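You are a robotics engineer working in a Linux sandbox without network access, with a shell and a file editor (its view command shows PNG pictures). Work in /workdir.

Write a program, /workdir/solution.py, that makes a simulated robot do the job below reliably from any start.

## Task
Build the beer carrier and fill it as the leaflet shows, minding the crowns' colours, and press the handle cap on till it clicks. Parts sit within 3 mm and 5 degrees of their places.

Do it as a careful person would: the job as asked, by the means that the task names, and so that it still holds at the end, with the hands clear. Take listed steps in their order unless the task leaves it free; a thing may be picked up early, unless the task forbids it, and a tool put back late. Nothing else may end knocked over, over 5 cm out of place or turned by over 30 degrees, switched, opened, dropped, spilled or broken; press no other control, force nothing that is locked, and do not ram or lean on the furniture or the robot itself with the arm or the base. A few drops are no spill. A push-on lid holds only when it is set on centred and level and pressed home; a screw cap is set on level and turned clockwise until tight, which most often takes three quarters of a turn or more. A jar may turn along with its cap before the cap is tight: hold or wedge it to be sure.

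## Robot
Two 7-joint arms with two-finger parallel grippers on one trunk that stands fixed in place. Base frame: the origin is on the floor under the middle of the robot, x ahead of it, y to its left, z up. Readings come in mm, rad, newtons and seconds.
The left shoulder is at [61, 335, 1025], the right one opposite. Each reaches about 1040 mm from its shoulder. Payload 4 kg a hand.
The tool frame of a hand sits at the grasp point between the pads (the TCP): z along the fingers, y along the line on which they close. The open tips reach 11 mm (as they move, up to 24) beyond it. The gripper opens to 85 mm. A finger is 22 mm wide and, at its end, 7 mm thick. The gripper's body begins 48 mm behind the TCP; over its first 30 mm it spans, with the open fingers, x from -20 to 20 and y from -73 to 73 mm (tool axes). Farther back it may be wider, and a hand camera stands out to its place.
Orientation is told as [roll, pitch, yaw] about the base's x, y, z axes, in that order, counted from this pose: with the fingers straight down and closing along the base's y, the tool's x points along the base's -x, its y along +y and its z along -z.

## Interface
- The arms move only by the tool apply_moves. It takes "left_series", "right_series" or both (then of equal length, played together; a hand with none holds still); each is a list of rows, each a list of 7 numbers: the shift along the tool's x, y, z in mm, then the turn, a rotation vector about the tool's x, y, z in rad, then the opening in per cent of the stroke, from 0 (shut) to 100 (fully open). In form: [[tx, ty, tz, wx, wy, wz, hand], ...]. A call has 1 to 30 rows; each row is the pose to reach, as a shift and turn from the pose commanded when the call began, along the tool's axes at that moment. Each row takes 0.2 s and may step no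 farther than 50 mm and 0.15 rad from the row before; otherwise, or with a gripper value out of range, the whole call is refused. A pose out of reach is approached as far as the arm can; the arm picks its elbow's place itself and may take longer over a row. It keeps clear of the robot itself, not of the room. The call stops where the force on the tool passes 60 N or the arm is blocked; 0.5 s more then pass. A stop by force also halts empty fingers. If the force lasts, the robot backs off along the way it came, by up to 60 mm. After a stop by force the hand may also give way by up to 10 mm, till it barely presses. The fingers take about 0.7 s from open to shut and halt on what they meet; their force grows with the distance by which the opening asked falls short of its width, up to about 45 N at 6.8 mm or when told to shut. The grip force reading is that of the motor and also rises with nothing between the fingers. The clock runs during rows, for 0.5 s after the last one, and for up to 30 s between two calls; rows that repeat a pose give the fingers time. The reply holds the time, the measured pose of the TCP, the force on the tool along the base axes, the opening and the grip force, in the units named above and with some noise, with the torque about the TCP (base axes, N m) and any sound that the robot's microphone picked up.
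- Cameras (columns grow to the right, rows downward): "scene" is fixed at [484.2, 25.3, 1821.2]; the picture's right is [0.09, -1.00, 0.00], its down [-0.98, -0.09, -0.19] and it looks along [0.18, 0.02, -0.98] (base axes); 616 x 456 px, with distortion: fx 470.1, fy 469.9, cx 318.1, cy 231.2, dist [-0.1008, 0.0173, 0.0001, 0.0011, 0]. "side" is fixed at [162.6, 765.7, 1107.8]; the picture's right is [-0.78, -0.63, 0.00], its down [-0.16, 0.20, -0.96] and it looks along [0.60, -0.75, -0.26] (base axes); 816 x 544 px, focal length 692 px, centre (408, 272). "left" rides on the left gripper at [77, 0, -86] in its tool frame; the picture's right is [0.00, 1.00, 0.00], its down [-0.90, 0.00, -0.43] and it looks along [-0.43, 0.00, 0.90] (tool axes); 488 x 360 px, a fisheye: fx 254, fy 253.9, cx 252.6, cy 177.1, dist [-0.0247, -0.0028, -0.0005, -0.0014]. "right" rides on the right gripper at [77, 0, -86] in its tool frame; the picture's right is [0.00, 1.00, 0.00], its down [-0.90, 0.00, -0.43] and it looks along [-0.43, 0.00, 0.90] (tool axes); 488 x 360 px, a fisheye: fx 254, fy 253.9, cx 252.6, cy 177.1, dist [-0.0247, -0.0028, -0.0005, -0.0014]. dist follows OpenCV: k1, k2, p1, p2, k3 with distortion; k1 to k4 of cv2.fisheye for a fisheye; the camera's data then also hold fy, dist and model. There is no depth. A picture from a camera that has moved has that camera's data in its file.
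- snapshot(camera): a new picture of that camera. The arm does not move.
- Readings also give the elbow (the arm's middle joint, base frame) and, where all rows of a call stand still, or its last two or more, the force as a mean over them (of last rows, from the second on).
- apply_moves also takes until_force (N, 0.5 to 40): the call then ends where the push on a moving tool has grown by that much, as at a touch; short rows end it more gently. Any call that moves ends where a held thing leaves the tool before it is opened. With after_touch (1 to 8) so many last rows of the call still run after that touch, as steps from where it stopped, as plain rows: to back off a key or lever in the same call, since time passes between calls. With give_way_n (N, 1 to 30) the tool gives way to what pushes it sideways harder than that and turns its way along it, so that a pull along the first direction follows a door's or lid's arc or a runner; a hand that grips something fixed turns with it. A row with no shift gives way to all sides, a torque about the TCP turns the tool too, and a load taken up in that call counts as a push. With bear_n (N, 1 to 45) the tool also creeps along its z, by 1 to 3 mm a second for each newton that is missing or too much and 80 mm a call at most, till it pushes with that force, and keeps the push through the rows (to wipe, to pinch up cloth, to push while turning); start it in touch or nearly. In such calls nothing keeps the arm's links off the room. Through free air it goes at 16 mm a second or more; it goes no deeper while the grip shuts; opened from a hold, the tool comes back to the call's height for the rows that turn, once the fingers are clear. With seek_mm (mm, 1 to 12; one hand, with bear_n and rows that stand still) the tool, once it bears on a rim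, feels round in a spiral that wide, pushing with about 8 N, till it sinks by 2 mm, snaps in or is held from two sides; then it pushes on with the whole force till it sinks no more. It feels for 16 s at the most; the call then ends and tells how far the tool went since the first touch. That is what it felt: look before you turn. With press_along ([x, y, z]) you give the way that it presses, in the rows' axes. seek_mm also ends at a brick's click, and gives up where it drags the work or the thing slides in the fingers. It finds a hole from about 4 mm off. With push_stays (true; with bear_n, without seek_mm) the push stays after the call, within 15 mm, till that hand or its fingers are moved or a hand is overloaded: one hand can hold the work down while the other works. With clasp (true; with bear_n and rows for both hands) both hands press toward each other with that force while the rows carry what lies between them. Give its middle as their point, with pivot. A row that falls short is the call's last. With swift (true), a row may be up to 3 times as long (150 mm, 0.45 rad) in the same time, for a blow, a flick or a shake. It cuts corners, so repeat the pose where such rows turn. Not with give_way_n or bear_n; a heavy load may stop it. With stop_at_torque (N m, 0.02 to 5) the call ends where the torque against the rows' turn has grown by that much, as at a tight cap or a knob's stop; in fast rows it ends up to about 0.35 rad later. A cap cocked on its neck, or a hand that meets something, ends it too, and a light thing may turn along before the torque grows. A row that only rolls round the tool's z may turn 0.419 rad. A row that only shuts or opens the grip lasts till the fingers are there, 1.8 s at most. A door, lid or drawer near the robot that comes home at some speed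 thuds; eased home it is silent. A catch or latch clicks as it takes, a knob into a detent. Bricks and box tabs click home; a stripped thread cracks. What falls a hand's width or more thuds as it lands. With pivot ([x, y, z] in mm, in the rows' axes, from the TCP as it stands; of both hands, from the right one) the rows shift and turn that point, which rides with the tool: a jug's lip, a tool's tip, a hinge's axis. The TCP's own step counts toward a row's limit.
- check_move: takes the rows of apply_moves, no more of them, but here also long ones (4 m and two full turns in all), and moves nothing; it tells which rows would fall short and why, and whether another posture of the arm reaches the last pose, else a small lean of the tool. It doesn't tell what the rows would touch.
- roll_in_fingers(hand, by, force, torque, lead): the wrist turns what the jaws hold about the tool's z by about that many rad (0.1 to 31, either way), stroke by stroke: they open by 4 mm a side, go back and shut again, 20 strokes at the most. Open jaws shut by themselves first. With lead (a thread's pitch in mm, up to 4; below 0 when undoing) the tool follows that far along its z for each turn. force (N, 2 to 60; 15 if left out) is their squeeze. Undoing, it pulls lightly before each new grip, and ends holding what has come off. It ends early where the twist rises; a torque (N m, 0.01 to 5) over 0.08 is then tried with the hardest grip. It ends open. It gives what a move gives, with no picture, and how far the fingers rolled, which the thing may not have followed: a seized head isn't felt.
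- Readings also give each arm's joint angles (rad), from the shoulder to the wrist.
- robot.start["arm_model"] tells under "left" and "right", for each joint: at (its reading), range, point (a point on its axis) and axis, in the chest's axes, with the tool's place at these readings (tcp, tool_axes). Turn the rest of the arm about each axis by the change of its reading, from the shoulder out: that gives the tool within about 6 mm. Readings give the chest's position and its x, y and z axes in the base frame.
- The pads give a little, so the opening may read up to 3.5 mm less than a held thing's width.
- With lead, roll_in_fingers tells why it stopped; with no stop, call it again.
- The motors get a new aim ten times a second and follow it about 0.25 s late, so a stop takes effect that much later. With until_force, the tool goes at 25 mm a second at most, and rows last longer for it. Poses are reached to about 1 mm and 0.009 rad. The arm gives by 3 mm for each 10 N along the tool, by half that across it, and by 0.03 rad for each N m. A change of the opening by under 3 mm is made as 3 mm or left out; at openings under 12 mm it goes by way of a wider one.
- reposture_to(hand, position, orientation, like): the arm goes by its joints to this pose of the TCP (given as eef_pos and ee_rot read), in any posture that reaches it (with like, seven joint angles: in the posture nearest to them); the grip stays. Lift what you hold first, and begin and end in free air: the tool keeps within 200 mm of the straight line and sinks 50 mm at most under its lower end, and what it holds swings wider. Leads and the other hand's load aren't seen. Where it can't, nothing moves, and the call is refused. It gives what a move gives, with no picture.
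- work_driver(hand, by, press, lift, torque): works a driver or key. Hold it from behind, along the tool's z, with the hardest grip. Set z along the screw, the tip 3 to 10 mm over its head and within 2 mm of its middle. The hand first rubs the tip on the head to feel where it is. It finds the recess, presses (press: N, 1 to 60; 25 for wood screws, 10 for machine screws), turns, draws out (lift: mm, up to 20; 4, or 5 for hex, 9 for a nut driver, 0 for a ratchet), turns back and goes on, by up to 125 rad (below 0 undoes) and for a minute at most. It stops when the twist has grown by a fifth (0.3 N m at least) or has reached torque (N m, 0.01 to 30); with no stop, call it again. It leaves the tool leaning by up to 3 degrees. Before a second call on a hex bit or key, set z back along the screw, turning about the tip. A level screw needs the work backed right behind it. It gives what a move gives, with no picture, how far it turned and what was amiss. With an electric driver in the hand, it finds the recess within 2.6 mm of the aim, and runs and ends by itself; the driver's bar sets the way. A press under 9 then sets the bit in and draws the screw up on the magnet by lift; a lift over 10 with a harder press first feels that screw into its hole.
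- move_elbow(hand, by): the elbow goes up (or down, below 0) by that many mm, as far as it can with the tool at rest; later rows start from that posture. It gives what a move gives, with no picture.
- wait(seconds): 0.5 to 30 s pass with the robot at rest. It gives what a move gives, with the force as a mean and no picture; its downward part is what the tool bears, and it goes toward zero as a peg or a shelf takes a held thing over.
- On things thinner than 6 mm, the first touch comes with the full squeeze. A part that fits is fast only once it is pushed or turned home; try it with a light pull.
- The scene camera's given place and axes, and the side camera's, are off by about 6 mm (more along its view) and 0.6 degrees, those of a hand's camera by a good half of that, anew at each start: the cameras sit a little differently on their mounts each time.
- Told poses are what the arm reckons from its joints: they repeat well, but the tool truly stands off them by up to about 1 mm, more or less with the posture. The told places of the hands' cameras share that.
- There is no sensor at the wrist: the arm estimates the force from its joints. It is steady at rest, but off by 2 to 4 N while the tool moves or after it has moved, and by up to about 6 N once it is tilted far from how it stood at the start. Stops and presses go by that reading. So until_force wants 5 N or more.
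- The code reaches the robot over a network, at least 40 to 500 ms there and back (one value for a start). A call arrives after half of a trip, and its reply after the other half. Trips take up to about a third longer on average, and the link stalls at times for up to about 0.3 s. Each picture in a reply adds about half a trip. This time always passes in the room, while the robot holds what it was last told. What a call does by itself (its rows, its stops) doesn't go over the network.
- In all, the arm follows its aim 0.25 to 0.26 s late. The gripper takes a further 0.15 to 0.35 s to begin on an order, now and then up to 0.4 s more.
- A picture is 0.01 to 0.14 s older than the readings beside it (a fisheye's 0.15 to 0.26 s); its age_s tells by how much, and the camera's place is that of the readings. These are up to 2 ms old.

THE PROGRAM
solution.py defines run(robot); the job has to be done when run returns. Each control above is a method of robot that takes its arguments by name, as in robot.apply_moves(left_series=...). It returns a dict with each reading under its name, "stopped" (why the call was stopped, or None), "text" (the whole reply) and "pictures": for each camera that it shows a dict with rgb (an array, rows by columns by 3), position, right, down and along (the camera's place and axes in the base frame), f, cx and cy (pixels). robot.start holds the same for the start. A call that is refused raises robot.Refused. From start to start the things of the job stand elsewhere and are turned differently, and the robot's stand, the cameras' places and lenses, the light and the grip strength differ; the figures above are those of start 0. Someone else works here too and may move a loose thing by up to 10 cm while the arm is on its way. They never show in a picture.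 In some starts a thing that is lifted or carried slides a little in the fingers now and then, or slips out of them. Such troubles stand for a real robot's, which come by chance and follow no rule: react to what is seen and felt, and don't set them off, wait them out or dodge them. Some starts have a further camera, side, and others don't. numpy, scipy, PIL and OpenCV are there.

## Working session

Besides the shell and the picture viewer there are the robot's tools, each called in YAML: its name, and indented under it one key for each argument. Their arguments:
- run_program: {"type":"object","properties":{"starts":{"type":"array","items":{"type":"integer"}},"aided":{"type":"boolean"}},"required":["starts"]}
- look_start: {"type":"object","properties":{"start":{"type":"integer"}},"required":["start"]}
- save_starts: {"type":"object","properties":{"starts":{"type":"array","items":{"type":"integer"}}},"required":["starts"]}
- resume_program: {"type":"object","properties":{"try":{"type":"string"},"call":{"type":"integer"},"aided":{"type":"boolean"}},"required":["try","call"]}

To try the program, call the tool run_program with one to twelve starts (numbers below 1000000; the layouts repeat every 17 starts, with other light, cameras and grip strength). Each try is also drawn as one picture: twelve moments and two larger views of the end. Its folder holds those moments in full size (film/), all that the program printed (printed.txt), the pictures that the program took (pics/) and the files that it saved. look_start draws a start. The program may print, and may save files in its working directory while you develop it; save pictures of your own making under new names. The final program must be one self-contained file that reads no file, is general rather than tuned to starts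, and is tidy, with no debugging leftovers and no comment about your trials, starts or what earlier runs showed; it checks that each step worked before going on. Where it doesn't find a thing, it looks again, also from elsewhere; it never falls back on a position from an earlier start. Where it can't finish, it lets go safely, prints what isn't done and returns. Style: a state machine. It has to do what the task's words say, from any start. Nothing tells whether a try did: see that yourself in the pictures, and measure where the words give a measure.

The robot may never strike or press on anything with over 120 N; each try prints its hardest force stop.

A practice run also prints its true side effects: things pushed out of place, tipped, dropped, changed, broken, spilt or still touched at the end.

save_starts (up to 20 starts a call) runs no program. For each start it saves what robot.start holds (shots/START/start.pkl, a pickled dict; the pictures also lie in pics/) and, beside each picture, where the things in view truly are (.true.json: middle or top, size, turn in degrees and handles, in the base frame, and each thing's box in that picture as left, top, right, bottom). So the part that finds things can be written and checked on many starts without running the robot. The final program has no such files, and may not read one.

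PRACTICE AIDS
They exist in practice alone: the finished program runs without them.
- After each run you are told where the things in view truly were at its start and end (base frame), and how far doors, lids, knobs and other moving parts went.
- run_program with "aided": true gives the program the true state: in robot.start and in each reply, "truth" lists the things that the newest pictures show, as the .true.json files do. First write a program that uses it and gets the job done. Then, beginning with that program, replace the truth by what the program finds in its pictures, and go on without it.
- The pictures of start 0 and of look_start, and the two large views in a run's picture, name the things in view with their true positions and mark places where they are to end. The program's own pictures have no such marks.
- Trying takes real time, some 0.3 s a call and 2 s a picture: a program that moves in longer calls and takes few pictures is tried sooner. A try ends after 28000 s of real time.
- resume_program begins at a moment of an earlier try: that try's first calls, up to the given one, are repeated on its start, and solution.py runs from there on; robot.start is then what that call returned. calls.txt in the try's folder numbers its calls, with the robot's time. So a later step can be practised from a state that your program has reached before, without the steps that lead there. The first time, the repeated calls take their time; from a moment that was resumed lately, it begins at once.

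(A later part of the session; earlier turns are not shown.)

```bash
cd /workdir; cat dev/p7_*.py dev/p8_*.py
```

```text
# ----------------------------------------------------------------------------
# The scene: where the things are, as the hand cameras tell
# ----------------------------------------------------------------------------

IN_HOLDER = (1.5, 0.4, 0.3, 0.005, 0.002, 0.004)
STANDING = (3.0, 3.0, 0.3, 0.002, 0.002, 0.05)
IN_HAND = (1.5, 0.25, 1.5, 0.005, 0.025, 0.005)
FITTED = (0.35, 0.35, 0.25, 0.004, 0.002, 0.003)
SURE = 0.55


class Lost(Trouble):
    """A thing is not where it was."""

    def __init__(self, thing):
        super().__init__(f"the {thing.name} is not where it was")
        self.thing = thing


class Scene:
    """The kit on its rack and mat, and the carrier as it grows on its floor."""

    def __init__(self, rig):
        self.rig = rig
        self.table, self.leaflet = Thing("table", TABLE), Thing("leaflet", LEAFLET, shift(890, 20, TABLE_Z))
        self.floor, self.rack, self.mat = Part(FLOORS), Thing("rack", RACK), Thing("mat", MAT)
        boards = (PANELS, PANELS, RAILS, RAILS, LONG_DIVIDERS, CROSS_DIVIDERS, CROSS_DIVIDERS)
        self.parts = [Part(kind, self.rack, shift(0, y, TRAY_TOP), IN_HOLDER) for kind, y in zip(boards, RACK_ROWS)]
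        self.parts += [Part(PEGS, self.mat, shift(PEG_COLUMN, y, TRAY_TOP), IN_HOLDER) for y in PEG_ROWS]
        self.parts += [Part(BOTTLES, self.mat, shift(x, y, TRAY_TOP), STANDING) for x in (20, 108.3) for y in (90.3, 0, -90.3)]
        self.parts += [Part(HANDLES, self.mat, upright((-129, 100.3, 29.5), -90), (2, 1, 1, 0.001, 0.005, 0.005)),
                       Part(CAPS, self.mat, shift(-69, -104.5, TRAY_TOP), STANDING)]
        self.things = [self.floor, self.rack, self.mat] + self.parts
        self.view_play = (3.0, 0.006)
        rig.things = [self.table, Thing("things not yet seen", Solid([block(550, 1250, -600, 640, 700, 1005)]))]

    def match(self, views, things):
        return agreement(views, things, self.things)[0]

    def fit(self, views, bases, reach=6.0):
        """Fit each base with its riders to the views, looking so many mm round its present pose."""
        for view in views:
            view.pose = view.told @ view.mount
        for base in bases:
            if base.anchor is None:
                search(views, base, self.things, (reach, reach, 0, 0, 0, reach / 140))
            else:
                search(views, base, self.things, (reach, 0, reach, 0, reach / 80, 0))
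        refine(views, [thing for base in bases for thing in base.family], self.things, view_play=self.view_play)
        for base in bases:
            base.seat = base.pose if base.anchor is None else inverse(base.anchor.pose) @ base.pose

    def follow(self, views, *bases):
        """Bring the bases up to date from the views; raises Lost for one that these don't bear out."""
        for reach in (5.0, 16.0):
            before = [(thing, thing.pose, thing.seat) for base in bases for thing in base.family]
            self.fit(views, bases, reach)
            missing = [base for base in bases if self.match(views, base.family) < SURE]
            if not missing:
                return
            for thing, place, seat in before:
                thing.pose, thing.seat = place, seat
        raise Lost(missing[0])

    def find(self, view, base, yaws, corners):
        """Search a rectangle of the table for a thing with its riders; tells whether it is there."""
        before, results = base.pose, []
        scenery, self.things = self.things, base.family
        for place in sweep([view], base, [upright((0, 0, TABLE_Z), yaw) for yaw in yaws], corners, keep=4):
            base.move_to(place)
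            self.fit([view], [base.rest_on(None, place, LOOSE)], 7.0)
            results.append((self.match([view], base.family), base.pose))
        share, place = max(results, key=lambda result: result[0])
        base.move_to(place if share > 0.65 else before)
        base.rest_on(None, base.pose, LOOSE)
        if share > 0.65:
            self.fit([view], [base], 2.0)
        self.things = scenery
        return share > 0.65

    def calibrate(self, views):
        """Fit how the cameras sit on the hands, along with all things."""
        refine(views, self.things, self.things, self.rig.mounts, widths=(3.0, 2.0, 1.2, 0.8), view_play=(0.4, 0.0012))
        self.view_play = (0.4, 0.0015)
        for thing in self.things:
            thing.seat = thing.pose if thing.anchor is None else level(inverse(thing.anchor.pose) @ thing.pose, thing.seat)

    def crown_colour(self, views, bottle):
        points = apply(bottle.pose, np.c_[np.vstack([circle(7, corners=8), circle(3, corners=4)]), np.full(12, 170.5)])
        samples = [np.zeros((0, 3))]
        for view in views:
            eye, pixels = view.pose[:3, 3], view.project(points)
            hidden = np.any([thing.blocks(points, eye) for thing in view.hands + self.things], 0)
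            if unit(eye - points[0])[2] > 0.3:
                samples.append(view.colours(pixels[None])[0][view.shows(pixels) & ~hidden])
        if len(np.vstack(samples)) < 6:
            return None
        red, green, blue = np.median(np.vstack(samples), 0)
        if red - blue < 0.2 * (red + blue + 40):
            return "black"
        return "yellow" if green - blue > 0.45 * (red - blue) else "red"


def level(place, like):
    """The pose at the height and slant of another."""
    return upright((*place[:2, 3], like[2, 3]), heading(place @ inverse(like))) @ pose(rotation=like[:3, :3])
# ----------------------------------------------------------------------------
# The job as a state machine
# ----------------------------------------------------------------------------

Plan = collections.namedtuple("Plan", "cost arm part grip step posture")


class State(enum.Enum):
    """Each state is carried out by the job's method of that name, which returns the next state."""

    SURVEY = "survey"
    SET_FLOOR = "set_floor"
    CALIBRATE = "calibrate"
    CHOOSE = "choose"
    FETCH = "fetch"
    CARRY = "carry"
    ALIGN = "align"
    SLIDE_ON = "slide_on"
    LOWER = "lower"
    THREAD = "thread"
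    PRESS_CAP = "press_cap"
    RELEASE = "release"
    CHECK = "check"
    FINISH = "finish"
    END = "end"


class Job:
    def __init__(self, robot):
        self.rig = Rig(robot)
        self.scene = Scene(self.rig)
        self.steps = leaflet_steps()
        self.state = State.SURVEY
        self.plan = None
        self.calibrated = False
        self.pressing = None
        self.troubles = collections.Counter()

    def run(self):
        while self.state is not State.END:
            self.advance()

    def advance(self):
        try:
            self.state = getattr(self, self.state.value)()
        except Trouble as trouble:
            self.state = self.recover(trouble)

    def recover(self, trouble):
        print(f"{self.state.value}: {trouble}")
        return State.END

    # -- getting about --

    def bring(self, arm, ways, gap=None, spare=(), margin=2.0):
        """Take the arm to the beginning of the best way, the other arm making room if need be."""
        best = next(arm.options(ways, gap, spare, margin, alone=True), None)
        if best is None:
            raise NoWay(f"the {arm.name} arm can't get there")
        try:
            arm.travel([ways[best[1]]], gap, spare, margin)
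            return best[1]
        except NoWay:
            if arm.other.held is None:
                self.park(arm.other)
            return arm.travel(ways, gap, spare, margin)

    def park(self, arm):
        self.stop_pressing(arm)
        arm.travel([(0, [hand_pose((370, arm.side * 430, 1100), azimuth, tilt)])
                    for azimuth, tilt in ((0, 20), (90, 0), (-90, 0), (180, -10))], margin=12)

    def viewpoints(self, target, distance, azimuth, tilt):
        return [(abs(aside) / 25 + abs(slant) / 25 + further / 100,
                 [looking(target, distance + further, azimuth + aside, min(tilt + slant, 85))])
                for aside in (0, -15, 15, -30, 30) for slant in (0, -15, 15) for further in (0, 50, 110)]

    def look(self, arm, target, distance, azimuth, tilt):
        self.stop_pressing(arm)
        self.bring(arm, self.viewpoints(target, distance, azimuth, tilt), margin=12)
        return self.rig.view(arm)

    def press_floor(self, arm):
        """Hold the floor down with the shut fingertips."""
        if self.pressing is None:
            floor = self.scene.floor
            arm.open_to(0)
            touches = [(abs(tilt - 55) / 30 + abs(azimuth) / 40,
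                        floor.pose @ hand_pose((-10, 0, FLOOR_TOP + tip_reach(90 - tilt)), azimuth, tilt))
                       for tilt in (55, 65, 45) for azimuth in (0, 15, -15)]
            ways = [(cost, [shift(z=25) @ touch, shift(z=3) @ touch]) for cost, touch in touches]
            above = ways[arm.travel(ways, spare=[floor])][1][0]
            self.scene.follow([self.rig.view(arm)], floor)
            self.pressing = arm
            arm.line(shift(z=-19) @ above, until_force=15)
            if arm.line(shift(z=-32) @ above, step=1.5, until_force=8):
                raise Lost(floor)
            arm.line(shift(z=-2.5) @ arm.aim, step=1.0)

    def stop_pressing(self, arm):
        if self.pressing is arm:
            self.pressing = None
            arm.line(shift(z=30) @ arm.aim)

    # -- finding the kit --

    def overviews(self, attempt=0):
        for arm in self.rig.arms:
            arm.travel([(0, [hand_pose((480 - 25 * attempt, arm.side * (190 + 45 * attempt), 1045 + 25 * attempt),
                                       -8 * attempt * arm.side, 42)])], margin=10)
        return [self.rig.view(arm) for arm in self.rig.arms]

    def survey(self):
        scene = self.scene
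        left, right = self.overviews(self.troubles[State.SURVEY])
        for base, views, yaws, corners in (
                (scene.rack, [left], range(-16, 17, 4), ((580, 220), (840, 460))),
                (scene.mat, [right], range(-16, 17, 4), ((580, -400), (840, -160))),
                (scene.floor, [left, right], range(-45, 46, 5), ((560, -100), (820, 160)))):
            if not any(scene.find(view, base, yaws, corners) for view in views):
                raise Trouble(f"the {base.name} is not in sight")
        self.rig.things = [scene.table, scene.leaflet] + scene.things
        return State.SET_FLOOR

    def bench(self):
        """Where both arms reach the carrier best: between rack and mat, level with their near parts."""
        left, right = apply(self.scene.rack.pose, (-100, -135, 0)), apply(self.scene.mat.pose, (-104, 135, 0))
        return shift(right[0], (left[1] + right[1]) / 2, TABLE_Z)

    def set_floor(self):
        floor, bench = self.scene.floor, self.bench()
        ways = [(grip.cost, [floor.pose @ end @ grip.tool @ shift(z=-55), floor.pose @ end @ grip.tool, bench @ end @ grip.tool,
                             bench @ end @ grip.tool @ shift(z=-55)]) for end in HALF_TURNS for grip in FLOORS.grips]
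        choices = [(best[0], best[1], arm) for arm in self.rig.arms
                   for best in itertools.islice(arm.options(ways, 50, [floor], 3.0, alone=True), 1)]
        if not choices:
            raise NoWay("no tenon of the floor can be gripped")
        _, index, arm = min(choices, key=lambda choice: choice[0])
        grip = inverse(floor.pose) @ ways[index][1][1]
        arm.open_to(50)
        self.bring(arm, [ways[index]], spare=[floor])
        self.scene.follow([self.rig.view(arm)], floor)
        self.close_on(arm, floor.pose @ grip, 30)
        arm.line(bench @ grip, step=8, until_force=25)
        floor.move_to(level(arm.tool @ inverse(grip), bench))
        floor.rest_on(None, floor.pose, LOOSE)
        arm.open_to(50)
        arm.line(arm.aim @ shift(z=-55))
        self.scene.follow([self.rig.view(arm)], floor)
        return State.CHOOSE if self.calibrated else State.CALIBRATE

    def calibrate(self):
        scene, views = self.scene, []
        middle = apply(scene.floor.pose, (20, 0, FLOOR_TOP))
        for arm, tray in ((self.rig.right, scene.mat), (self.rig.left, scene.rack)):
            arm.open_to(85)
            for target, distance, azimuth, tilt in (
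                    (middle, 250, 50 * arm.side, 35), (middle, 220, 0, 72), (middle, 240, -60 * arm.side, 50),
                    ((middle + 2 * tray.pose[:3, 3]) / 3 + (30, 0, 30), 400, 0, 45)):
                views.append(self.look(arm, target, distance, azimuth, tilt))
                scene.follow(views[-1:], scene.floor)
        scene.calibrate(views)
        bottles = [part for part in scene.parts if part.kind is BOTTLES]
        for bottle in bottles:
            bottle.colour = scene.crown_colour(views, bottle)
        if collections.Counter(bottle.colour for bottle in bottles) != {"yellow": 2, "black": 2, "red": 2}:
            raise Trouble("the crowns' colours are not clear")
        self.calibrated = True
        return State.CHOOSE

    # -- one part after the other --

    @property
    def arm(self):
        return self.plan.arm

    @property
    def part(self):
        return self.plan.part

    @property
    def step(self):
        return self.plan.step

    def ways_in(self, step, hold):
        """The hand's ways to the step's seat and back out, one for each symmetry of the part."""
        ways = []
        for symmetry in step.kind.symmetries:
            poses = [self.scene.floor.pose @ place @ symmetry @ inverse(hold) for place in step.way]
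            ways.append((0, poses + [poses[-1] @ shift(z=-45)]))
        return ways

    def ways_from(self, part, grip):
        """The hand's ways to the part and up with it, one for each of its symmetries."""
        grasps = [part.pose @ symmetry @ grip.tool for symmetry in part.kind.symmetries]
        return [(0, [grasp @ shift(z=-50), grasp, shift(z=part.kind.lift) @ grasp]) for grasp in grasps]

    def plan_for(self, step, parts):
        """The best arm, part and grip that serve both for taking the part and for putting it in."""
        plans = []
        for arm, grip in itertools.product([arm for arm in self.rig.arms if arm.name in step.hands], step.kind.grips):
            gap = grip.width + step.kind.slack
            for part in parts:
                for cost, _, posture in itertools.islice(arm.options(self.ways_from(part, grip), gap, [part], alone=True), 1):
                    rest = arm.options(self.ways_in(step, inverse(grip.tool)), gap, [part], alone=True, near=posture)
                    plans += [Plan(grip.cost + cost + more, arm, part, grip, step, posture)
                              for more, _, _ in itertools.islice(rest, 1)]
        return min(plans, key=lambda plan: plan.cost, default=None)

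    def plan_regrip(self, step, parts):
        """A plan that stands a part on the table behind the carrier, from where it can be taken as the step needs."""
        for y, yaw in itertools.product((0, -35, 35), (90, 65, 115)):
            stop = Step(f"{step.name}, stood on the table", step.kind, ("left", "right"), upright((140, y, 0), yaw), shift(z=25))
            stand_in = Part(step.kind, None, self.scene.floor.pose @ stop.seat)
            plan = self.plan_for(step, [stand_in]) and self.plan_for(stop, parts)
            if plan:
                return plan
        return None

    def choose(self):
        step = next((step for step in self.steps if step.part is None), None)
        if step is None:
            return State.FINISH
        fitted = [each.part for each in self.steps]
        parts = [part for part in self.scene.parts if part.kind is step.kind and part.colour == step.colour and part not in fitted]
        self.plan = self.plan_for(step, parts) or self.plan_regrip(step, parts)
        if self.plan is None:
            raise NoWay(f"there is no way to fit the {step.name}")
        return State.FETCH

    def close_on(self, arm, grasp, width):
        """Go in round a thing and shut the fingers on it."""
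        if not arm.line(grasp @ shift(z=-40), grasp, step=6, until_force=12):
            arm.line(arm.aim @ shift(z=-40))
            raise Trouble("the fingers met something on their way in")
        gap = arm.gap
        arm.open_to(0)
        if abs(arm.gap - width) > 3.5:
            arm.open_to(gap)
            arm.line(arm.aim @ shift(z=-40))
            raise Trouble("the fingers did not shut on what they should")

    def fetch(self):
        arm, part, grip = self.arm, self.part, self.plan.grip
        self.stop_pressing(arm)
        arm.open_to(grip.width + part.kind.slack)
        part.relabel(part.kind.symmetries[self.bring(arm, self.ways_from(part, grip), spare=[part])])
        views = [self.rig.view(arm)]
        self.scene.follow(views, part.anchor or part)
        if self.scene.match(views, [part]) < 0.3:
            raise Lost(part)
        self.close_on(arm, part.pose @ grip.tool, grip.width)
        slide = offset(np.eye(4), inverse(arm.tool) @ part.pose @ grip.tool) * (1, 0, 1, 0, 1, 0)
        part.rest_on(arm.hand, nudge(slide) @ inverse(grip.tool), IN_HAND, grip.tool)
        part.pose, arm.held, arm.width = part.expected, part, arm.gap
        if not arm.line(shift(z=part.kind.lift) @ arm.aim, step=8, until_force=30):
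            raise Trouble(f"the {part.name} does not come up")
        return State.CARRY

    def carry(self):
        index = self.bring(self.arm, self.ways_in(self.step, self.part.seat))
        self.part.relabel(inverse(self.part.kind.symmetries[index]))
        return State.ALIGN

    def hand_at(self, place):
        """The hand's pose that puts its part at a place in the floor's frame."""
        return self.scene.floor.pose @ place @ inverse(self.part.seat)

    def watch(self):
        """Pictures of the part and its seat, from its own hand and from the other."""
        helper, kind, floor = self.arm.other, self.step.kind, self.scene.floor
        if kind is PANELS:
            self.press_floor(helper)
        elif helper.held is None:
            self.stop_pressing(helper)
            helper.open_to(85)
            x, y, z = self.step.seat[:3, 3]
            target, distance, azimuth, tilt = {
                "peg": ((x, y, 30), 190, 12 * np.sign(-y), 75), "bottle": ((0, 0, 140), 290, -10, 80),
                "handle": ((0, 90, HANDLE_Z), 190, 20, 70)}.get(kind.name, ((0, 0, 100), 240, 15, 75))
            helper.travel(self.viewpoints(apply(floor.pose, target), distance, heading(floor.pose) + azimuth, tilt), margin=15)
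        return [self.rig.view(arm) for arm in self.rig.arms]

    def align(self):
        arm, way = self.arm, self.step.way
        for place in way[:-1]:
            if place is way[0] or place is way[-2] and self.step.kind in (LONG_DIVIDERS, BOTTLES):
                self.scene.follow(self.watch(), self.scene.floor, self.part)
            if not arm.line(self.hand_at(place), step=5, until_force=10) and place is way[0]:
                raise Trouble(f"the {self.part.name} met something on its way")
        return {"end panel": State.SLIDE_ON, "handle": State.THREAD, "cap": State.PRESS_CAP}.get(self.part.name, State.LOWER)

    def short_of_seat(self):
        return apply(inverse(self.scene.floor.pose), self.part.pose[:3, 3]) - self.step.seat[:3, 3]

    def slide_on(self):
        arm, seat = self.arm, self.step.seat
        outward = np.sign(seat[1, 3])
        if arm.line(self.hand_at(shift(0, 42 * outward, -4) @ seat), step=0.8, until_force=6):
            raise Trouble("the end panel does not meet the table")
        height = self.short_of_seat()[2]
        arm.line(self.hand_at(shift(0, -4 * outward, height) @ seat), step=2, until_force=10)
        if self.short_of_seat()[1] * outward > 0:
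            raise Trouble("the end panel does not slide home")
        arm.line(self.hand_at(shift(0, 0, height) @ seat), step=2)
        return State.RELEASE

    def lower(self):
        self.arm.line(self.hand_at(shift(z=-1.0) @ self.step.seat), step=2.5, until_force=10)
        if self.short_of_seat()[2] > 2.0:
            raise Trouble(f"the {self.part.name} does not go down into its seat")
        return State.RELEASE

    def thread(self):
        arm, seat = self.arm, self.step.seat
        for out in (45, -0.5):
            arm.line(self.hand_at(shift(y=out) @ seat), step=3, until_force=8)
            if self.short_of_seat()[1] > out + 2:
                raise Trouble("the handle does not go through")
            self.scene.follow(self.watch(), self.scene.floor, self.part)
        self.step.part = self.part
        return State.CHOOSE

    def press_cap(self):
        self.arm.line(self.hand_at(shift(y=15) @ self.step.seat), step=1.0, until_force=40)
        return State.RELEASE

    def release(self):
        arm, part = self.arm, self.part
        arm.held = None
        part.rest_on(self.scene.floor, self.step.seat, FITTED)
        part.pose = part.expected
        arm.open_to(self.plan.grip.width + part.kind.slack)
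        arm.line(arm.aim @ shift(z=-45), step=8)
        return State.CHECK

    def check(self):
        scene, part, step = self.scene, self.part, self.step
        views = self.watch()
        part.rest_on(scene.floor, step.seat, (3, 3, 3, 0.02, 0.02, 0.03))
        scene.follow(views, scene.floor)
        miss = offset(part.expected, part.pose)
        if scene.match(views, [part]) < 0.4 or np.linalg.norm(miss[:3]) > 2.5:
            raise Trouble(f"the {step.name} is not in its place")
        if step in self.steps:
            step.part = part.rest_on(scene.floor, step.seat, STANDING if part.kind is BOTTLES else FITTED)
        else:
            part.rest_on(None, level(part.pose, part.expected), (2, 2, 0.3, 0.002, 0.002, 0.05))
        return State.CHOOSE

    def finish(self):
        for arm in self.rig.arms:
            if arm.held is not None:
                arm.held.rest_on(self.scene.floor, inverse(self.scene.floor.pose) @ arm.held.pose, FITTED)
                arm.held = None
                arm.open_to(arm.gap + 16)
                arm.line(arm.aim @ shift(z=-45), step=8)
            self.park(arm)
        return State.END


def run(robot):
    Job(robot).run()
```

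```bash
cd /workdir; cat dev/harness.py dev/fv.py dev/dry.py dev/lib.py solution.py
```

```text
"""Development wrapper: log to a file, checkpoints, overlays."""
import lib,time,io,traceback,sys,os
from lib import *
LOG=None
def log(*a): print(*a,file=LOG,flush=True)
class Spy:
    def __init__(s,robot,n=0): s.r=robot; s.start=robot.start; s.Refused=robot.Refused; s.n=n; s.last=robot.start; s.truth=None
    def __getattr__(s,name):
        def f(**k):
            s.n+=1
            try: r=getattr(s.r,name)(**k)
            except s.Refused as e: log(f'  #{s.n} {name} REFUSED {e}'); raise
            if r.get('truth'): s.truth=r['truth']
            if name=='snapshot': return r
            s.last=r
            for h in [k['hand']] if 'hand' in k else [h for h in('left','right') if h+'_series' in k]:
                ex=f"rows {len(k[h+'_series'])} {np.round(k[h+'_series'][-1][:3],1)}" if name=='apply_moves' else ''
                log(f"  #{s.n} {name[:5]} {h[0]} t{r['time_s']:.0f}",np.round(r[h+'_eef_pos'],1),'F',r[h+'_wrist_force'],'M',r[h+'_moment'],'gap',round(r[h+'_finger_gap'],1),ex,{a:b for a,b in k.items() if np.isscalar(b) and a!='hand'} or '','STOP '+r['stopped'][:90] if r['stopped'] else '')
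            for l in r['text'].split('\n'):
                if l.strip() and not l.startswith(('left_','right_','time_s','chest','stopped in row')) and 'allow a turn' not in l: log('     |',l[:200])
            return r
        return f
def table():
    t={k:v for k,v in vars(lib).items() if isinstance(v,(Solid,Kind))}
    return t
class P(pickle.Pickler):
    def persistent_id(s,o):
        if isinstance(o,Spy): return 'robot'
        if isinstance(o,(Solid,Kind)):
            for k,v in s.t.items():
                if v is o: return k
def dump(o,path):
    with open(path,'wb') as f: p=P(f); p.t=table(); p.dump(o)
def load(path,robot=None):
    class U(pickle.Unpickler):
        def persistent_load(s,k): return robot if k=='robot' else getattr(lib,k)
    with open(path,'rb') as f: return U(f).load()
def slim(views):
    for v in views: v.__dict__.pop('ridges',None)
View.__getstate__=lambda s:{k:(v.astype(np.uint8) if k=='image' else v) for k,v in s.__dict__.items() if k not in('linear','ridges')}
def _set(s,d): s.__dict__.update(d); s.image=s.image.astype(np.float32); s.linear=(s.image/255)**GAMMA
View.__setstate__=_set
Solid.__getstate__=lambda s:{k:v for k,v in s.__dict__.items() if k not in('edges','skin')}
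def strip(job):
    job.rig.reading={k:v for k,v in job.rig.reading.items() if k not in('pictures',)}
def fmt(six): return f'[{six[0]:.1f} {six[1]:.1f} {six[2]:.1f} | '+' '.join(f'{np.degrees(a):.1f}' for a in six[3:])+']'
def go(robot,resume=None,until=None):
    global LOG
    LOG=open('log.txt','w'); os.makedirs('ck',exist_ok=True); os.makedirs('fit',exist_ok=True)
    spy=Spy(robot)
    if resume:
        job=load(f'/workdir/runs/{resume[0]}/ck/{resume[1]:04d}.pkl',spy); spy.n=resume[1]
        old=job.steps; job.steps=leaflet_steps()
        for a,b in zip(old,job.steps): b.part=a.part
        if job.plan and job.plan.step in old: job.plan=job.plan._replace(step=job.steps[old.index(job.plan.step)])
        fresh=Job.__new__(Job)
        try:
            robot.start.setdefault('arm_model',pickle.load(open('/workdir/shots/0/start.pkl','rb'))['arm_model'])
            Job.__init__(fresh,spy)
            for o,n in((job,fresh),(job.scene,fresh.scene),(job.rig,fresh.rig),(job.rig.left,fresh.rig.left),(job.rig.right,fresh.rig.right)):
                for k,v in vars(n).items(): vars(o).setdefault(k,v)
        except Exception as e: log('no defaults',e)
    else: job=Job(spy)
    follow=Scene.follow; count=[0]
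    def spy_follow(sc,views,*bases,**k):
        count[0]+=1; tag=f'{spy.n:04d}_{count[0]}'; strip(job); dump((sc,views,bases,k),f'fit/{tag}.pkl'); before=[b.pose for b in bases]; t=time.process_time()
        try: return follow(sc,views,*bases,**k)
        finally:
            log(f'  FIT {tag}',' ; '.join(f'{b.name} moved {fmt(offset(p@b.pivot,b.pose@b.pivot))} '+' '.join('%.2f/%d'%agreement([v],b.family,sc.things) for v in views) for b,p in zip(bases,before)),f'cpu {time.process_time()-t:.1f}')
    Scene.follow=spy_follow
    short=Job.short_of_seat
    def spy_short(s): r=short(s); log('  short',r); return r
    Job.short_of_seat=spy_short
    lib.print=lambda *a:(log('PRINT',*a),print(*a))
    try:
        while job.state is not State.END:
            strip(job); dump(job,f'ck/{spy.n:04d}.pkl') if not os.path.exists(f'ck/{spy.n:04d}.pkl') else None
            if until and until(job): break
            st=job.state; log(f'== {st.value} @{spy.n} t{spy.last["time_s"]:.0f}',job.plan.step.name if job.plan and st is not State.CHOOSE else '')
            job.advance()
            if st is State.CHOOSE and job.state is State.FETCH: log('  plan',job.step.name,job.arm.name,'part',job.scene.parts.index(job.part),'grip',[g is job.plan.grip for g in job.part.kind.grips].index(True),f'cost {job.plan.cost:.1f}')
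            if st is State.CALIBRATE: log('  mounts',*[fmt(offset(np.eye(4),m)) for m in job.rig.mounts.values()],'floor',show(job.scene.floor.pose))
            if st is State.CHECK: log('  placed',job.step.name,fmt(offset(job.scene.floor.pose@job.step.seat,job.part.pose)),'floor',show(job.scene.floor.pose))
    except Exception:
        log(traceback.format_exc()); print(traceback.format_exc()[-600:])
    print('done',sum(s.part is not None for s in job.steps),'of',len(job.steps))
    return job
"""python3 fv.py run tag... : redo the fit and draw it to v/a.png"""
import sys,glob
from harness import *
ims=[]
for tag in sys.argv[2:]:
    for f in sorted(glob.glob(f'/workdir/runs/{sys.argv[1]}*/fit/{int(tag):04d}_*.pkl'))[:1]:
        sc,views,bases,k=load(f); before=[b.pose for b in bases]
        try: sc.follow(views,*bases,**k)
        except Trouble as e: print(tag,e)
        print(tag,' ; '.join(f'{b.name} {fmt(offset(p@b.pivot,b.pose@b.pivot))} '+' '.join('%.2f/%d'%agreement([v],b.family,sc.things) for v in views) for b,p in zip(bases,before)))
        ims+=[draw(v,[t for b in bases for t in b.family],sc.things,2 if len(sys.argv)<5 else 1.3,label=f'{tag} {v.name}') for v in views]
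sheet(ims,'/workdir/v/a.png',2 if len(sys.argv)<5 else 3)
"""Plans the whole job on the kinematic stand-in, with perfect vision."""
import lib,sys,time
from lib import *
from fake import Fake
LAY=pickle.load(open('/workdir/dev/layouts.pkl','rb'))
class F(Fake):
    t=0; verbose=False
    def put(s,h,q): r=Fake.put(s,h,q); r['stopped']=None; return r
    def reposture_to(s,hand,position,orientation,like):
        d=np.abs(np.array(s.st[hand+'_joint angles'])-like).max(); s.t+=1+2.4*d; s.n+=1; s.far=max(s.far,d)
        return Fake.reposture_to(s,hand,position,orientation,like)
    def apply_moves(s,**k):
        r=Fake.apply_moves(s,**k); j=s.job
        for h in('left','right'):
            if h+'_series' in k:
                if k[h+'_series'][-1][6]==0:
                    A=getattr(j.rig,h); r[h+'_finger_gap']=A.width if A.held else 30 if j.state is State.SET_FLOOR else j.plan.grip.width if A is j.arm else 0
                if k.get('until_force') in (6,) or k.get('until_force')==8 and j.pressing and j.pressing.name==h: r['stopped']='touch'
        return r
_travel=Arm.travel
def travel(s,ways,gap=None,spare=(),margin=2.):
    try: return _travel(s,ways,gap,spare,margin)
    except NoWay:
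        if VERB: print('   NOWAY',s.name,'now',round(s.clearance(s.posture[None]),1),why(s,ways,gap,spare,margin))
        raise
Arm.travel=travel
VERB=len(sys.argv)>1 and sys.argv[1]=='v'
def dry(n,verbose):
    f=F(n); f.n=0; f.far=0; j=f.job=Job(f); sc=j.scene
    poses=dict(zip((sc.floor,sc.rack,sc.mat),LAY[n]))
    def find(view,base,*a): base.move_to(poses[base]); base.rest_on(None,base.pose,LOOSE); return True
    sc.find=find; sc.follow=lambda *a:None; sc.match=lambda *a:1; sc.calibrate=lambda v:None
    bs=[p for p in sc.parts if p.kind is BOTTLES]; sc.crown_colour=lambda v,b:['black','yellow','red','yellow','red','black'][bs.index(b)]
    j.short_of_seat=lambda:np.zeros(3)
    t0=time.time(); line=''
    while j.state is not State.END:
        st=j.state; t=time.time(); ft=f.t; f.n=0; f.far=0; j.advance()
        if st is State.CHOOSE and j.state is State.FETCH:
            if verbose: print(line)
            line=f'{j.step.name[:26]:26} {j.arm.name[0]} part{sc.parts.index(j.part)} grip{[g is j.plan.grip for g in j.part.kind.grips].index(True)} cost {j.plan.cost:.1f} |'
        if f.n or time.time()-t>1: line+=f' {st.value} {f.n}x {f.t-ft:.0f}s cpu{time.time()-t:.1f}'
    print(line); print('start',n,'done',sum(s.part is not None for s in j.steps),'of',len(j.steps),f'transit {f.t:.0f}s cpu {time.time()-t0:.0f}s calls {f.calls}')
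if __name__=='__main__':
    for n in sys.argv[2:]: dry(int(n),sys.argv[1]=='v')
import glob,os
_d=os.path.dirname(os.path.abspath(__file__))
for _f in sorted(glob.glob(_d+'/p[0-9]_*.py')):
    exec(compile(open(_f).read(),_f,'exec'))
import pickle,json
np.set_printoptions(precision=2,suppress=True,linewidth=170)
def toolpose(st,n): return pose(st[n+'_eef_pos'],Rotation.from_euler('xyz',st[n+'_ee_rot']).as_matrix()@TOOL_AT_REST)
def logview(d,mounts=None):
    v=View(d['cam'],d,None if mounts is None else mounts.get(d['cam']))
    v.hands=[Thing(n,gripper_solid(round(d["state"][n+"_finger_gap"])),toolpose(d['state'],n)) for n in('left','right')]
    return v
def pngview(path,mounts=None):
    d=json.load(open(path[:-4]+'.json')); d['rgb']=cv2.imread(path)[...,::-1].copy()
    n=path[:-4].split('_')[-1]; v=View(n,d,None if mounts is None else mounts.get(n))
    if n in('left','right'):
        M=pose([77,0,-86],Rotation.from_matrix(np.array([[0,1,0],[-.9023,0,-.431],[-.431,0,.9023]]).T).as_matrix())
        v.hands=[Thing(n,gripper_solid(85,2.5),v.told@inverse(M))]
    return v
def draw(view,things,scenery,scale=2,width=.9,label=''):
    im=cv2.resize(np.clip(view.image,0,255).astype(np.uint8)[...,::-1],None,fx=scale,fy=scale,interpolation=cv2.INTER_CUBIC)
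    for m in matches_of([view],things,scenery):
        m.read_profiles(4)
        miss,w=m.nearest(np.zeros(m.count),width)
        for p,ww,o in zip(m.pixels,w,m.outline):
            c=tuple(int(round(x*8)) for x in (p+.5)*scale-.5)
            cv2.circle(im,c,8,((255,0,0) if o else (255,255,0)) if ww>.25 else ((0,0,255) if o else (255,0,255)),-1,cv2.LINE_AA,3)
    cv2.putText(im,label,(5,18),0,.6,(0,255,255),2)
    return im
def sheet(ims,out,cols):
    h=max(i.shape[0] for i in ims);w=max(i.shape[1] for i in ims)
    ims=[np.pad(i,((0,h-i.shape[0]),(0,w-i.shape[1]),(0,0))) for i in ims]
    while len(ims)%cols: ims.append(np.zeros_like(ims[0]))
    cv2.imwrite(out,np.vstack([np.hstack(ims[i:i+cols]) for i in range(0,len(ims),cols)]))
def show(t): 
    return f"{t[:3,3]} rpy {Rotation.from_matrix(t[:3,:3]).as_euler('xyz',degrees=True)}"
def ortho(view,T,xr,yr,ppm=5,grid=10,plane='xz',at=0):
    xs=np.arange(xr[0],xr[1],1/ppm); ys=np.arange(yr[1],yr[0],-1/ppm)
    X,Y=np.meshgrid(xs,ys); Z=X*0+at
    P=np.stack({'xz':[X,Z,Y],'xy':[X,Y,Z],'yz':[Z,X,Y]}[plane],-1)
    im=np.ascontiguousarray(np.clip(view.colours(view.project(apply(T,P))),0,255).astype(np.uint8)[...,::-1])
    if grid:
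        for x in np.arange(np.ceil(xr[0]/grid)*grid,xr[1],grid):
            for y in np.arange(np.ceil(yr[0]/grid)*grid,yr[1],grid):
                c=(int(round((x-xr[0])*ppm)),int(round((yr[1]-y)*ppm)))
                cv2.circle(im,c,1,(255,255,0) if x*y else (0,0,255),-1)
            cv2.putText(im,str(int(x)),(int((x-xr[0])*ppm)-10,12),0,.35,(0,255,255),1)
        for y in np.arange(np.ceil(yr[0]/grid)*grid,yr[1],grid): cv2.putText(im,str(int(y)),(0,int((yr[1]-y)*ppm)+4),0,.35,(0,255,255),1)
    return im
def why(arm,ways,gap=None,spare=(),margin=2.0,top=12):
    things=arm.obstacles(spare); hand=gripper_balls(round(arm.gap if gap is None else gap)); out=[]
    for i,(c,poses) in enumerate(ways):
        if not all(arm.kinematics.spans(t) for t in poses): out.append(f'{i}:span'); continue
        path=np.array([poses[0]]+stations(poses,12.)); b=placed(hand,path)
        r,n=min((t.clearance(b),t.name) for t in things)
        if r<margin: out.append(f'{i}:hand-{n} {r:.1f}'); continue
        qs=arm.kinematics.postures(poses[0])[0]; best=None
        for q in qs:
            p=arm.follow(q,path)
            if p is None: continue
            b=arm.balls(p,gap,path); r2,n2=min([(t.clearance(b),t.name) for t in things]+[(arm.apart(b),'other')])
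            if best is None or r2>best[0]: best=(r2,n2)
        out.append(f'{i}:ik({len(qs)})' if best is None else f'{i}:OK {best[0]:.0f} {best[1]}' if best[0]>=margin else f'{i}:arm-{best[1]} {best[0]:.0f}')
    if len(out)>top: out=[o for o in out if 'OK' in o][:top]+[o for o in out if 'OK' not in o and 'span' not in o][:top]
    return ' | '.join(out)
import sys; sys.path.insert(0,'/workdir/dev')
import harness
def run(robot): harness.go(robot)
```

```bash
cd /workdir; ls runs/007_start2 | head; cut -c1-170 runs/007_start2/log.txt | grep -v "^     |" | grep -E "==|FIT|short|plan|placed|mounts|STOP|PRINT" | sed -n 1,170p
```

```text
calls.txt
ck
film
film.png
fit
log.txt
pics
printed.txt
solution.py
== survey @0 t0 
== set_floor @7 t26 
  FIT 0011_1 floor moved [-4.0 3.1 -0.0 | -0.0 -0.0 0.0] 0.98/177 cpu 0.0
  FIT 0018_2 floor moved [-1.4 0.2 -0.0 | -0.0 -0.0 0.5] 0.97/176 cpu 0.0
== calibrate @18 t49 
  FIT 0022_3 floor moved [5.5 -6.2 -0.0 | -0.0 0.0 -0.2] 0.97/260 cpu 0.0
  FIT 0026_4 floor moved [2.8 0.7 -0.0 | -0.0 0.0 -0.0] 0.97/234 cpu 0.0
  FIT 0029_5 floor moved [-1.1 3.6 -0.0 | 0.0 0.0 0.0] 0.97/198 cpu 0.0
  FIT 0032_6 floor moved [1.1 -2.4 -0.0 | 0.0 -0.0 -0.3] 1.00/136 cpu 0.0
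  FIT 0037_7 floor moved [-5.5 3.2 0.0 | 0.0 0.0 0.4] 0.96/261 cpu 0.0
  FIT 0041_8 floor moved [1.4 -0.5 0.0 | -0.0 0.0 -0.1] 0.89/240 cpu 0.0
  FIT 0044_9 floor moved [0.6 -2.3 0.0 | -0.0 0.0 -0.0] 0.97/224 cpu 0.0
  FIT 0047_10 floor moved [-0.5 4.9 0.0 | -0.0 0.0 -0.0] 1.00/208 cpu 0.0
  mounts [3.2 2.6 1.7 | 0.1 -0.3 -0.1] [-0.7 2.7 -5.2 | -0.1 -0.2 -0.1] floor [604.79  33.52 739.88] rpy [-0.02  0.07  0.61]
== choose @47 t123 
  plan right end panel left part 1 grip 1 cost 0.8
== fetch @47 t123 right end panel
  FIT 0051_11 rack moved [-0.4 -0.0 0.0 | 0.0 -0.0 -0.1] 0.94/871 cpu 0.2
== carry @54 t138 right end panel
== align @57 t144 right end panel
  FIT 0063_12 floor moved [0.2 -0.7 0.1 | 0.0 0.0 0.0] 0.94/162 cpu 0.0
  #65 apply r t161 [594.3  33.3 788.7] F [-0.3, 0.0, 4.6] M [-0.03, 0.48, -0.11] gap 0.0 rows 9 [-9.2 -0.   9.2] {'until_force': 8} STOP stopped in row 7 (right hand): th
  FIT 0069_13 floor moved [-0.4 0.5 0.2 | 0.0 0.0 -0.0] 0.90/151 0.95/184 ; end panel moved [-0.3 0.3 -0.3 | 0.0 0.1 -0.0] 0.99/119 0.86/49 cpu 0.1
== slide_on @71 t165 right end panel
  #72 apply l t168 [ 606.5 -109.3  971.9] F [1.5, 0.7, 0.6] M [-0.07, 0.23, 0.2] gap 8.7 rows 7 [-1.7 -0.   4.7] {'until_force': 6} STOP stopped in row 7 (left hand): the
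  short [  0.75 -42.27  -0.27]
  short [ 1.02  1.27 -0.27]
== release @74 t174 right end panel
== check @76 t178 right end panel
  FIT 0079_14 floor moved [0.1 0.3 0.1 | 0.0 0.0 -0.1] 0.96/336 0.95/197 cpu 0.1
  placed right end panel [0.4 -0.8 -0.4 | -0.0 -0.2 -0.2] floor [604.63  33.61 740.29] rpy [0.02 0.11 0.54]
== choose @79 t179 
  plan left end panel left part 0 grip 1 cost 0.6
== fetch @79 t179 left end panel
  FIT 0083_15 rack moved [0.1 -0.4 -0.1 | 0.0 0.0 0.0] 0.94/828 cpu 0.2
== carry @86 t192 left end panel
== align @89 t198 left end panel
  FIT 0092_16 floor moved [0.1 0.5 -0.0 | -0.0 0.0 -0.1] 0.98/211 0.96/198 ; end panel moved [-0.3 0.3 -0.4 | 0.1 0.3 0.3] 0.97/119 1.00/57 cpu 0.2
== slide_on @94 t201 left end panel
  #95 apply l t204 [604.2 177.2 971.8] F [1.6, 0.5, -2.2] M [-0.09, 0.04, 0.15] gap 8.7 rows 7 [-1.7 -0.   4.7] {'until_force': 6} STOP stopped in row 7 (left hand): the 
  short [ 1.12 42.03 -0.43]
  short [ 0.55 -0.91 -0.11]
== release @97 t210 left end panel
== check @99 t213 left end panel
  FIT 0102_17 floor moved [0.3 -1.0 -0.0 | 0.0 -0.0 0.1] 0.97/438 0.98/209 cpu 0.2
  placed left end panel [0.4 0.5 -0.6 | 0.1 -0.1 0.1] floor [605.03  33.04 740.23] rpy [0.02 0.11 0.54]
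== choose @102 t214 
  plan far right peg right part 9 grip 0 cost 1.8
== fetch @102 t214 far right peg
  FIT 0109_18 mat moved [-1.0 -0.3 -0.0 | 0.0 -0.0 -0.1] 0.87/432 cpu 0.2
== carry @112 t236 far right peg
== align @114 t239 far right peg
  FIT 0120_19 floor moved [0.3 -0.3 -0.2 | 0.0 -0.0 0.2] 0.95/407 0.93/110 ; peg moved [-0.9 -0.1 0.2 | 0.0 -0.1 -0.0] 0.75/28 0.67/27 cpu 0.2
== lower @122 t252 far right peg
  short [-0.16 -0.39 -0.23]
== release @123 t255 far right peg
== check @125 t258 far right peg
  FIT 0129_20 floor moved [0.5 0.0 -0.1 | 0.0 -0.0 0.0] 0.95/421 0.91/144 cpu 0.2
  placed far right peg [0.3 -0.8 -0.4 | -0.3 0.0 0.4] floor [605.82  32.75 739.91] rpy [0.05 0.08 0.78]
== choose @129 t260 
  plan near right peg right part 7 grip 0 cost 1.1
== fetch @129 t260 near right peg
  FIT 0133_21 mat moved [0.2 -0.2 -0.0 | -0.0 -0.0 -0.1] 0.90/328 cpu 0.1
== carry @136 t274 near right peg
== align @137 t276 near right peg
  FIT 0141_22 floor moved [-0.1 -0.1 -0.1 | 0.0 0.0 -0.0] 0.95/311 0.87/130 ; peg moved [-1.4 -0.2 -0.2 | 0.2 0.4 -0.1] 0.72/18 0.70/27 cpu 0.2
== lower @143 t281 near right peg
  short [ 0.6  -0.38 -0.05]
== release @144 t283 near right peg
== check @146 t288 near right peg
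  FIT 0150_23 floor moved [0.7 0.1 -0.1 | -0.0 -0.0 0.2] 0.94/355 0.85/188 cpu 0.2
  placed near right peg [-0.1 -0.7 -0.2 | -0.6 -0.3 0.4] floor [606.4   32.79 739.69] rpy [0.04 0.08 0.96]
== choose @150 t290 
  plan far left peg, stood on the table left part 8 grip 5 cost 1.9
== fetch @150 t290 far left peg, stood on the table
  FIT 0156_24 mat moved [-0.5 0.1 -0.1 | 0.0 -0.0 0.1] 0.95/391 cpu 0.2
== carry @159 t310 far left peg, stood on the table
== align @162 t321 far left peg, stood on the table
  FIT 0169_25 floor moved [-1.2 -0.1 0.2 | -0.0 -0.0 -0.2] 0.94/170 0.97/204 ; peg moved [0.6 -0.0 0.5 | -0.0 -0.4 0.0] 0.83/6 1.00/20 cpu 0.2
== lower @170 t335 far left peg, stood on the table
  short [0.19 0.17 0.18]
== release @171 t338 far left peg, stood on the table
== check @173 t341 far left peg, stood on the table
  FIT 0177_26 floor moved [0.1 -0.1 0.2 | -0.0 -0.0 0.0] 0.78/212 0.94/252 cpu 0.2
  placed far left peg, stood on the table [0.1 0.7 0.8 | 0.1 0.2 -0.1] floor [605.35  32.58 740.05] rpy [0.02 0.04 0.82]
== choose @177 t343 
  plan far left peg left part 8 grip 0 cost 2.1
== fetch @177 t343 far left peg
  FIT 0185_27 peg moved [0.7 -0.8 -0.8 | -0.1 -0.2 0.3] 0.83/52 cpu 0.0
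== carry @188 t367 far left peg
== align @193 t384 far left peg
  FIT 0199_28 floor moved [-0.0 0.3 -0.1 | -0.0 0.0 -0.1] 0.91/108 0.94/416 ; peg moved [-0.7 0.1 0.4 | -0.1 -0.1 0.0] 0.93/27 0.97/29 cpu 0.2
== lower @201 t399 far left peg
  short [-0.01 -0.15  0.26]
== release @202 t402 far left peg
== check @204 t405 far left peg
  FIT 0208_29 floor moved [0.2 -0.3 -0.2 | -0.0 0.0 -0.1] 0.85/156 0.95/446 cpu 0.2
  placed far left peg [-0.6 -0.0 0.0 | -0.1 0.7 -0.2] floor [605.59  32.63 739.78] rpy [-0.04  0.09  0.65]
== choose @208 t407 
  plan near left peg, stood on the table right part 10 grip 6 cost 2.7
== fetch @208 t407 near left peg, stood on the table
  FIT 0213_30 mat moved [-0.6 0.8 0.1 | -0.0 -0.0 0.0] 0.92/399 cpu 0.2
== carry @216 t426 near left peg, stood on the table
== align @219 t435 near left peg, stood on the table
  FIT 0226_31 floor moved [0.3 0.4 0.1 | -0.0 -0.0 0.2] 0.98/201 0.95/165 ; peg moved [0.2 0.0 -0.4 | -0.0 0.5 -0.0] 1.00/20 1.00/6 cpu 0.2
== lower @227 t452 near left peg, stood on the table
  short [0.28 0.14 0.44]
== release @228 t454 near left peg, stood on the table
== check @230 t458 near left peg, stood on the table
  FIT 0234_32 floor moved [0.2 0.0 0.1 | -0.0 -0.0 0.0] 0.95/247 0.88/221 cpu 0.2
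  placed near left peg, stood on the table [0.4 -0.7 -0.3 | -0.0 -0.7 0.8] floor [606.04  33.04 739.93] rpy [-0.05  0.05  0.85]
== choose @234 t460 
  plan near left peg left part 10 grip 0 cost 2.5
== fetch @234 t460 near left peg
  FIT 0242_33 peg moved [0.3 0.1 0.1 | 0.0 0.7 -0.7] 1.00/52 cpu 0.0
== carry @245 t485 near left peg
== align @250 t501 near left peg
  FIT 0257_34 floor moved [-0.1 0.5 -0.1 | -0.0 0.0 -0.1] 0.86/127 0.92/296 ; peg moved [0.5 0.0 -1.0 | -0.1 -1.1 0.0] 0.70/27 1.00/14 cpu 0.2
== lower @259 t520 near left peg
  short [ 0.26 -0.16  1.09]
== release @260 t522 near left peg
== check @262 t526 near left peg
  FIT 0266_35 floor moved [0.1 -0.3 -0.1 | -0.0 0.0 -0.2] 0.82/177 0.94/343 cpu 0.2
  placed near left peg [-0.1 -0.3 -0.0 | -0.3 0.5 0.2] floor [606.04  33.27 739.77] rpy [-0.1   0.09  0.56]
== choose @266 t528 
  plan far side rail left part 2 grip 1 cost 0.9
== fetch @266 t528 far side rail
  FIT 0271_36 rack moved [-0.3 0.1 -0.2 | -0.0 0.0 -0.0] 0.97/566 cpu 0.2
== carry @274 t545 far side rail
== align @276 t550 far side rail
  FIT 0280_37 floor moved [-0.4 -0.7 -0.1 | 0.0 -0.0 0.3] 0.95/211 0.97/404 ; side rail moved [-0.2 0.3 -0.2 | -0.2 0.3 0.0] 1.00/68 0.96/100 cpu 0.3
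== lower @281 t556 far side rail
  short [ 0.21 -0.11  0.11]
== release @282 t562 far side rail
== check @284 t565 far side rail
  FIT 0288_38 floor moved [-0.0 0.3 0.0 | 0.0 0.0 -0.1] 0.92/459 0.95/472 cpu 0.3
  placed far side rail [-0.4 0.8 0.3 | 0.3 -0.1 0.0] floor [605.67  32.87 739.69] rpy [-0.06  0.07  0.71]
== choose @288 t567 
  plan near side rail left part 3 grip 1 cost 0.9
== fetch @288 t567 near side rail
  FIT 0292_39 rack moved [-0.2 0.1 -0.1 | -0.0 0.0 0.0] 0.97/488 cpu 0.1
== carry @295 t583 near side rail
== align @300 t599 near side rail
  FIT 0306_40 floor moved [0.2 -0.1 -0.1 | 0.0 0.0 0.1] 0.94/294 0.97/231 ; side rail moved [1.2 0.2 -0.2 | 0.1 0.2 0.2] 0.93/60 0.86/187 cpu 0.3
== lower @307 t613 near side rail
  short [0.82 0.1  0.06]
== release @308 t619 near side rail
== check @310 t622 near side rail
  FIT 0314_41 floor moved [-0.3 0.1 0.1 | 0.0 0.0 -0.0] 0.93/476 0.95/543 cpu 0.3
  placed near side rail [-0.2 -0.1 0.2 | 0.2 0.0 0.1] floor [605.56  32.84 739.71] rpy [-0.03  0.09  0.77]
== choose @314 t624 
  plan right cross divider left part 6 grip 4 cost 1.4
== fetch @314 t624 right cross divider
  FIT 0319_42 rack moved [0.1 -0.0 -0.1 | 0.0 0.0 0.0] 0.99/382 cpu 0.1
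== carry @322 t642 right cross divider
== align @326 t652 right cross divider
  FIT 0330_43 floor moved [0.7 0.6 0.0 | 0.0 0.0 0.1] 0.93/491 0.96/542 ; cross divider moved [0.5 0.3 0.0 | -0.0 -0.8 -0.1] 0.96/78 0.91/57 cpu 0.4
== lower @331 t656 right cross divider
  short [-0.08 -0.1   0.19]
== release @332 t662 right cross divider
== check @334 t665 right cross divider
  FIT 0338_44 floor moved [0.1 -0.3 -0.1 | 0.0 -0.0 0.0] 0.94/581 0.95/507 cpu 0.4
  placed right cross divider [0.0 0.1 -0.4 | 0.3 -0.1 0.1] floor [606.36  33.14 739.66] rpy [0.   0.1  0.84]
== choose @338 t667 
  plan left cross divider left part 5 grip 4 cost 1.2
== fetch @338 t667 left cross divider
  FIT 0343_45 rack moved [-0.0 0.4 -0.1 | 0.0 0.0 -0.1] 0.97/288 cpu 0.1
== carry @346 t682 left cross divider
== align @351 t699 left cross divider
  FIT 0356_46 floor moved [-0.3 0.3 0.1 | 0.0 0.0 -0.0] 0.94/566 0.94/614 ; cross divider moved [3.1 0.3 2.0 | 0.2 0.2 0.3] 0.96/70 0.91/53 cpu 0.4
```

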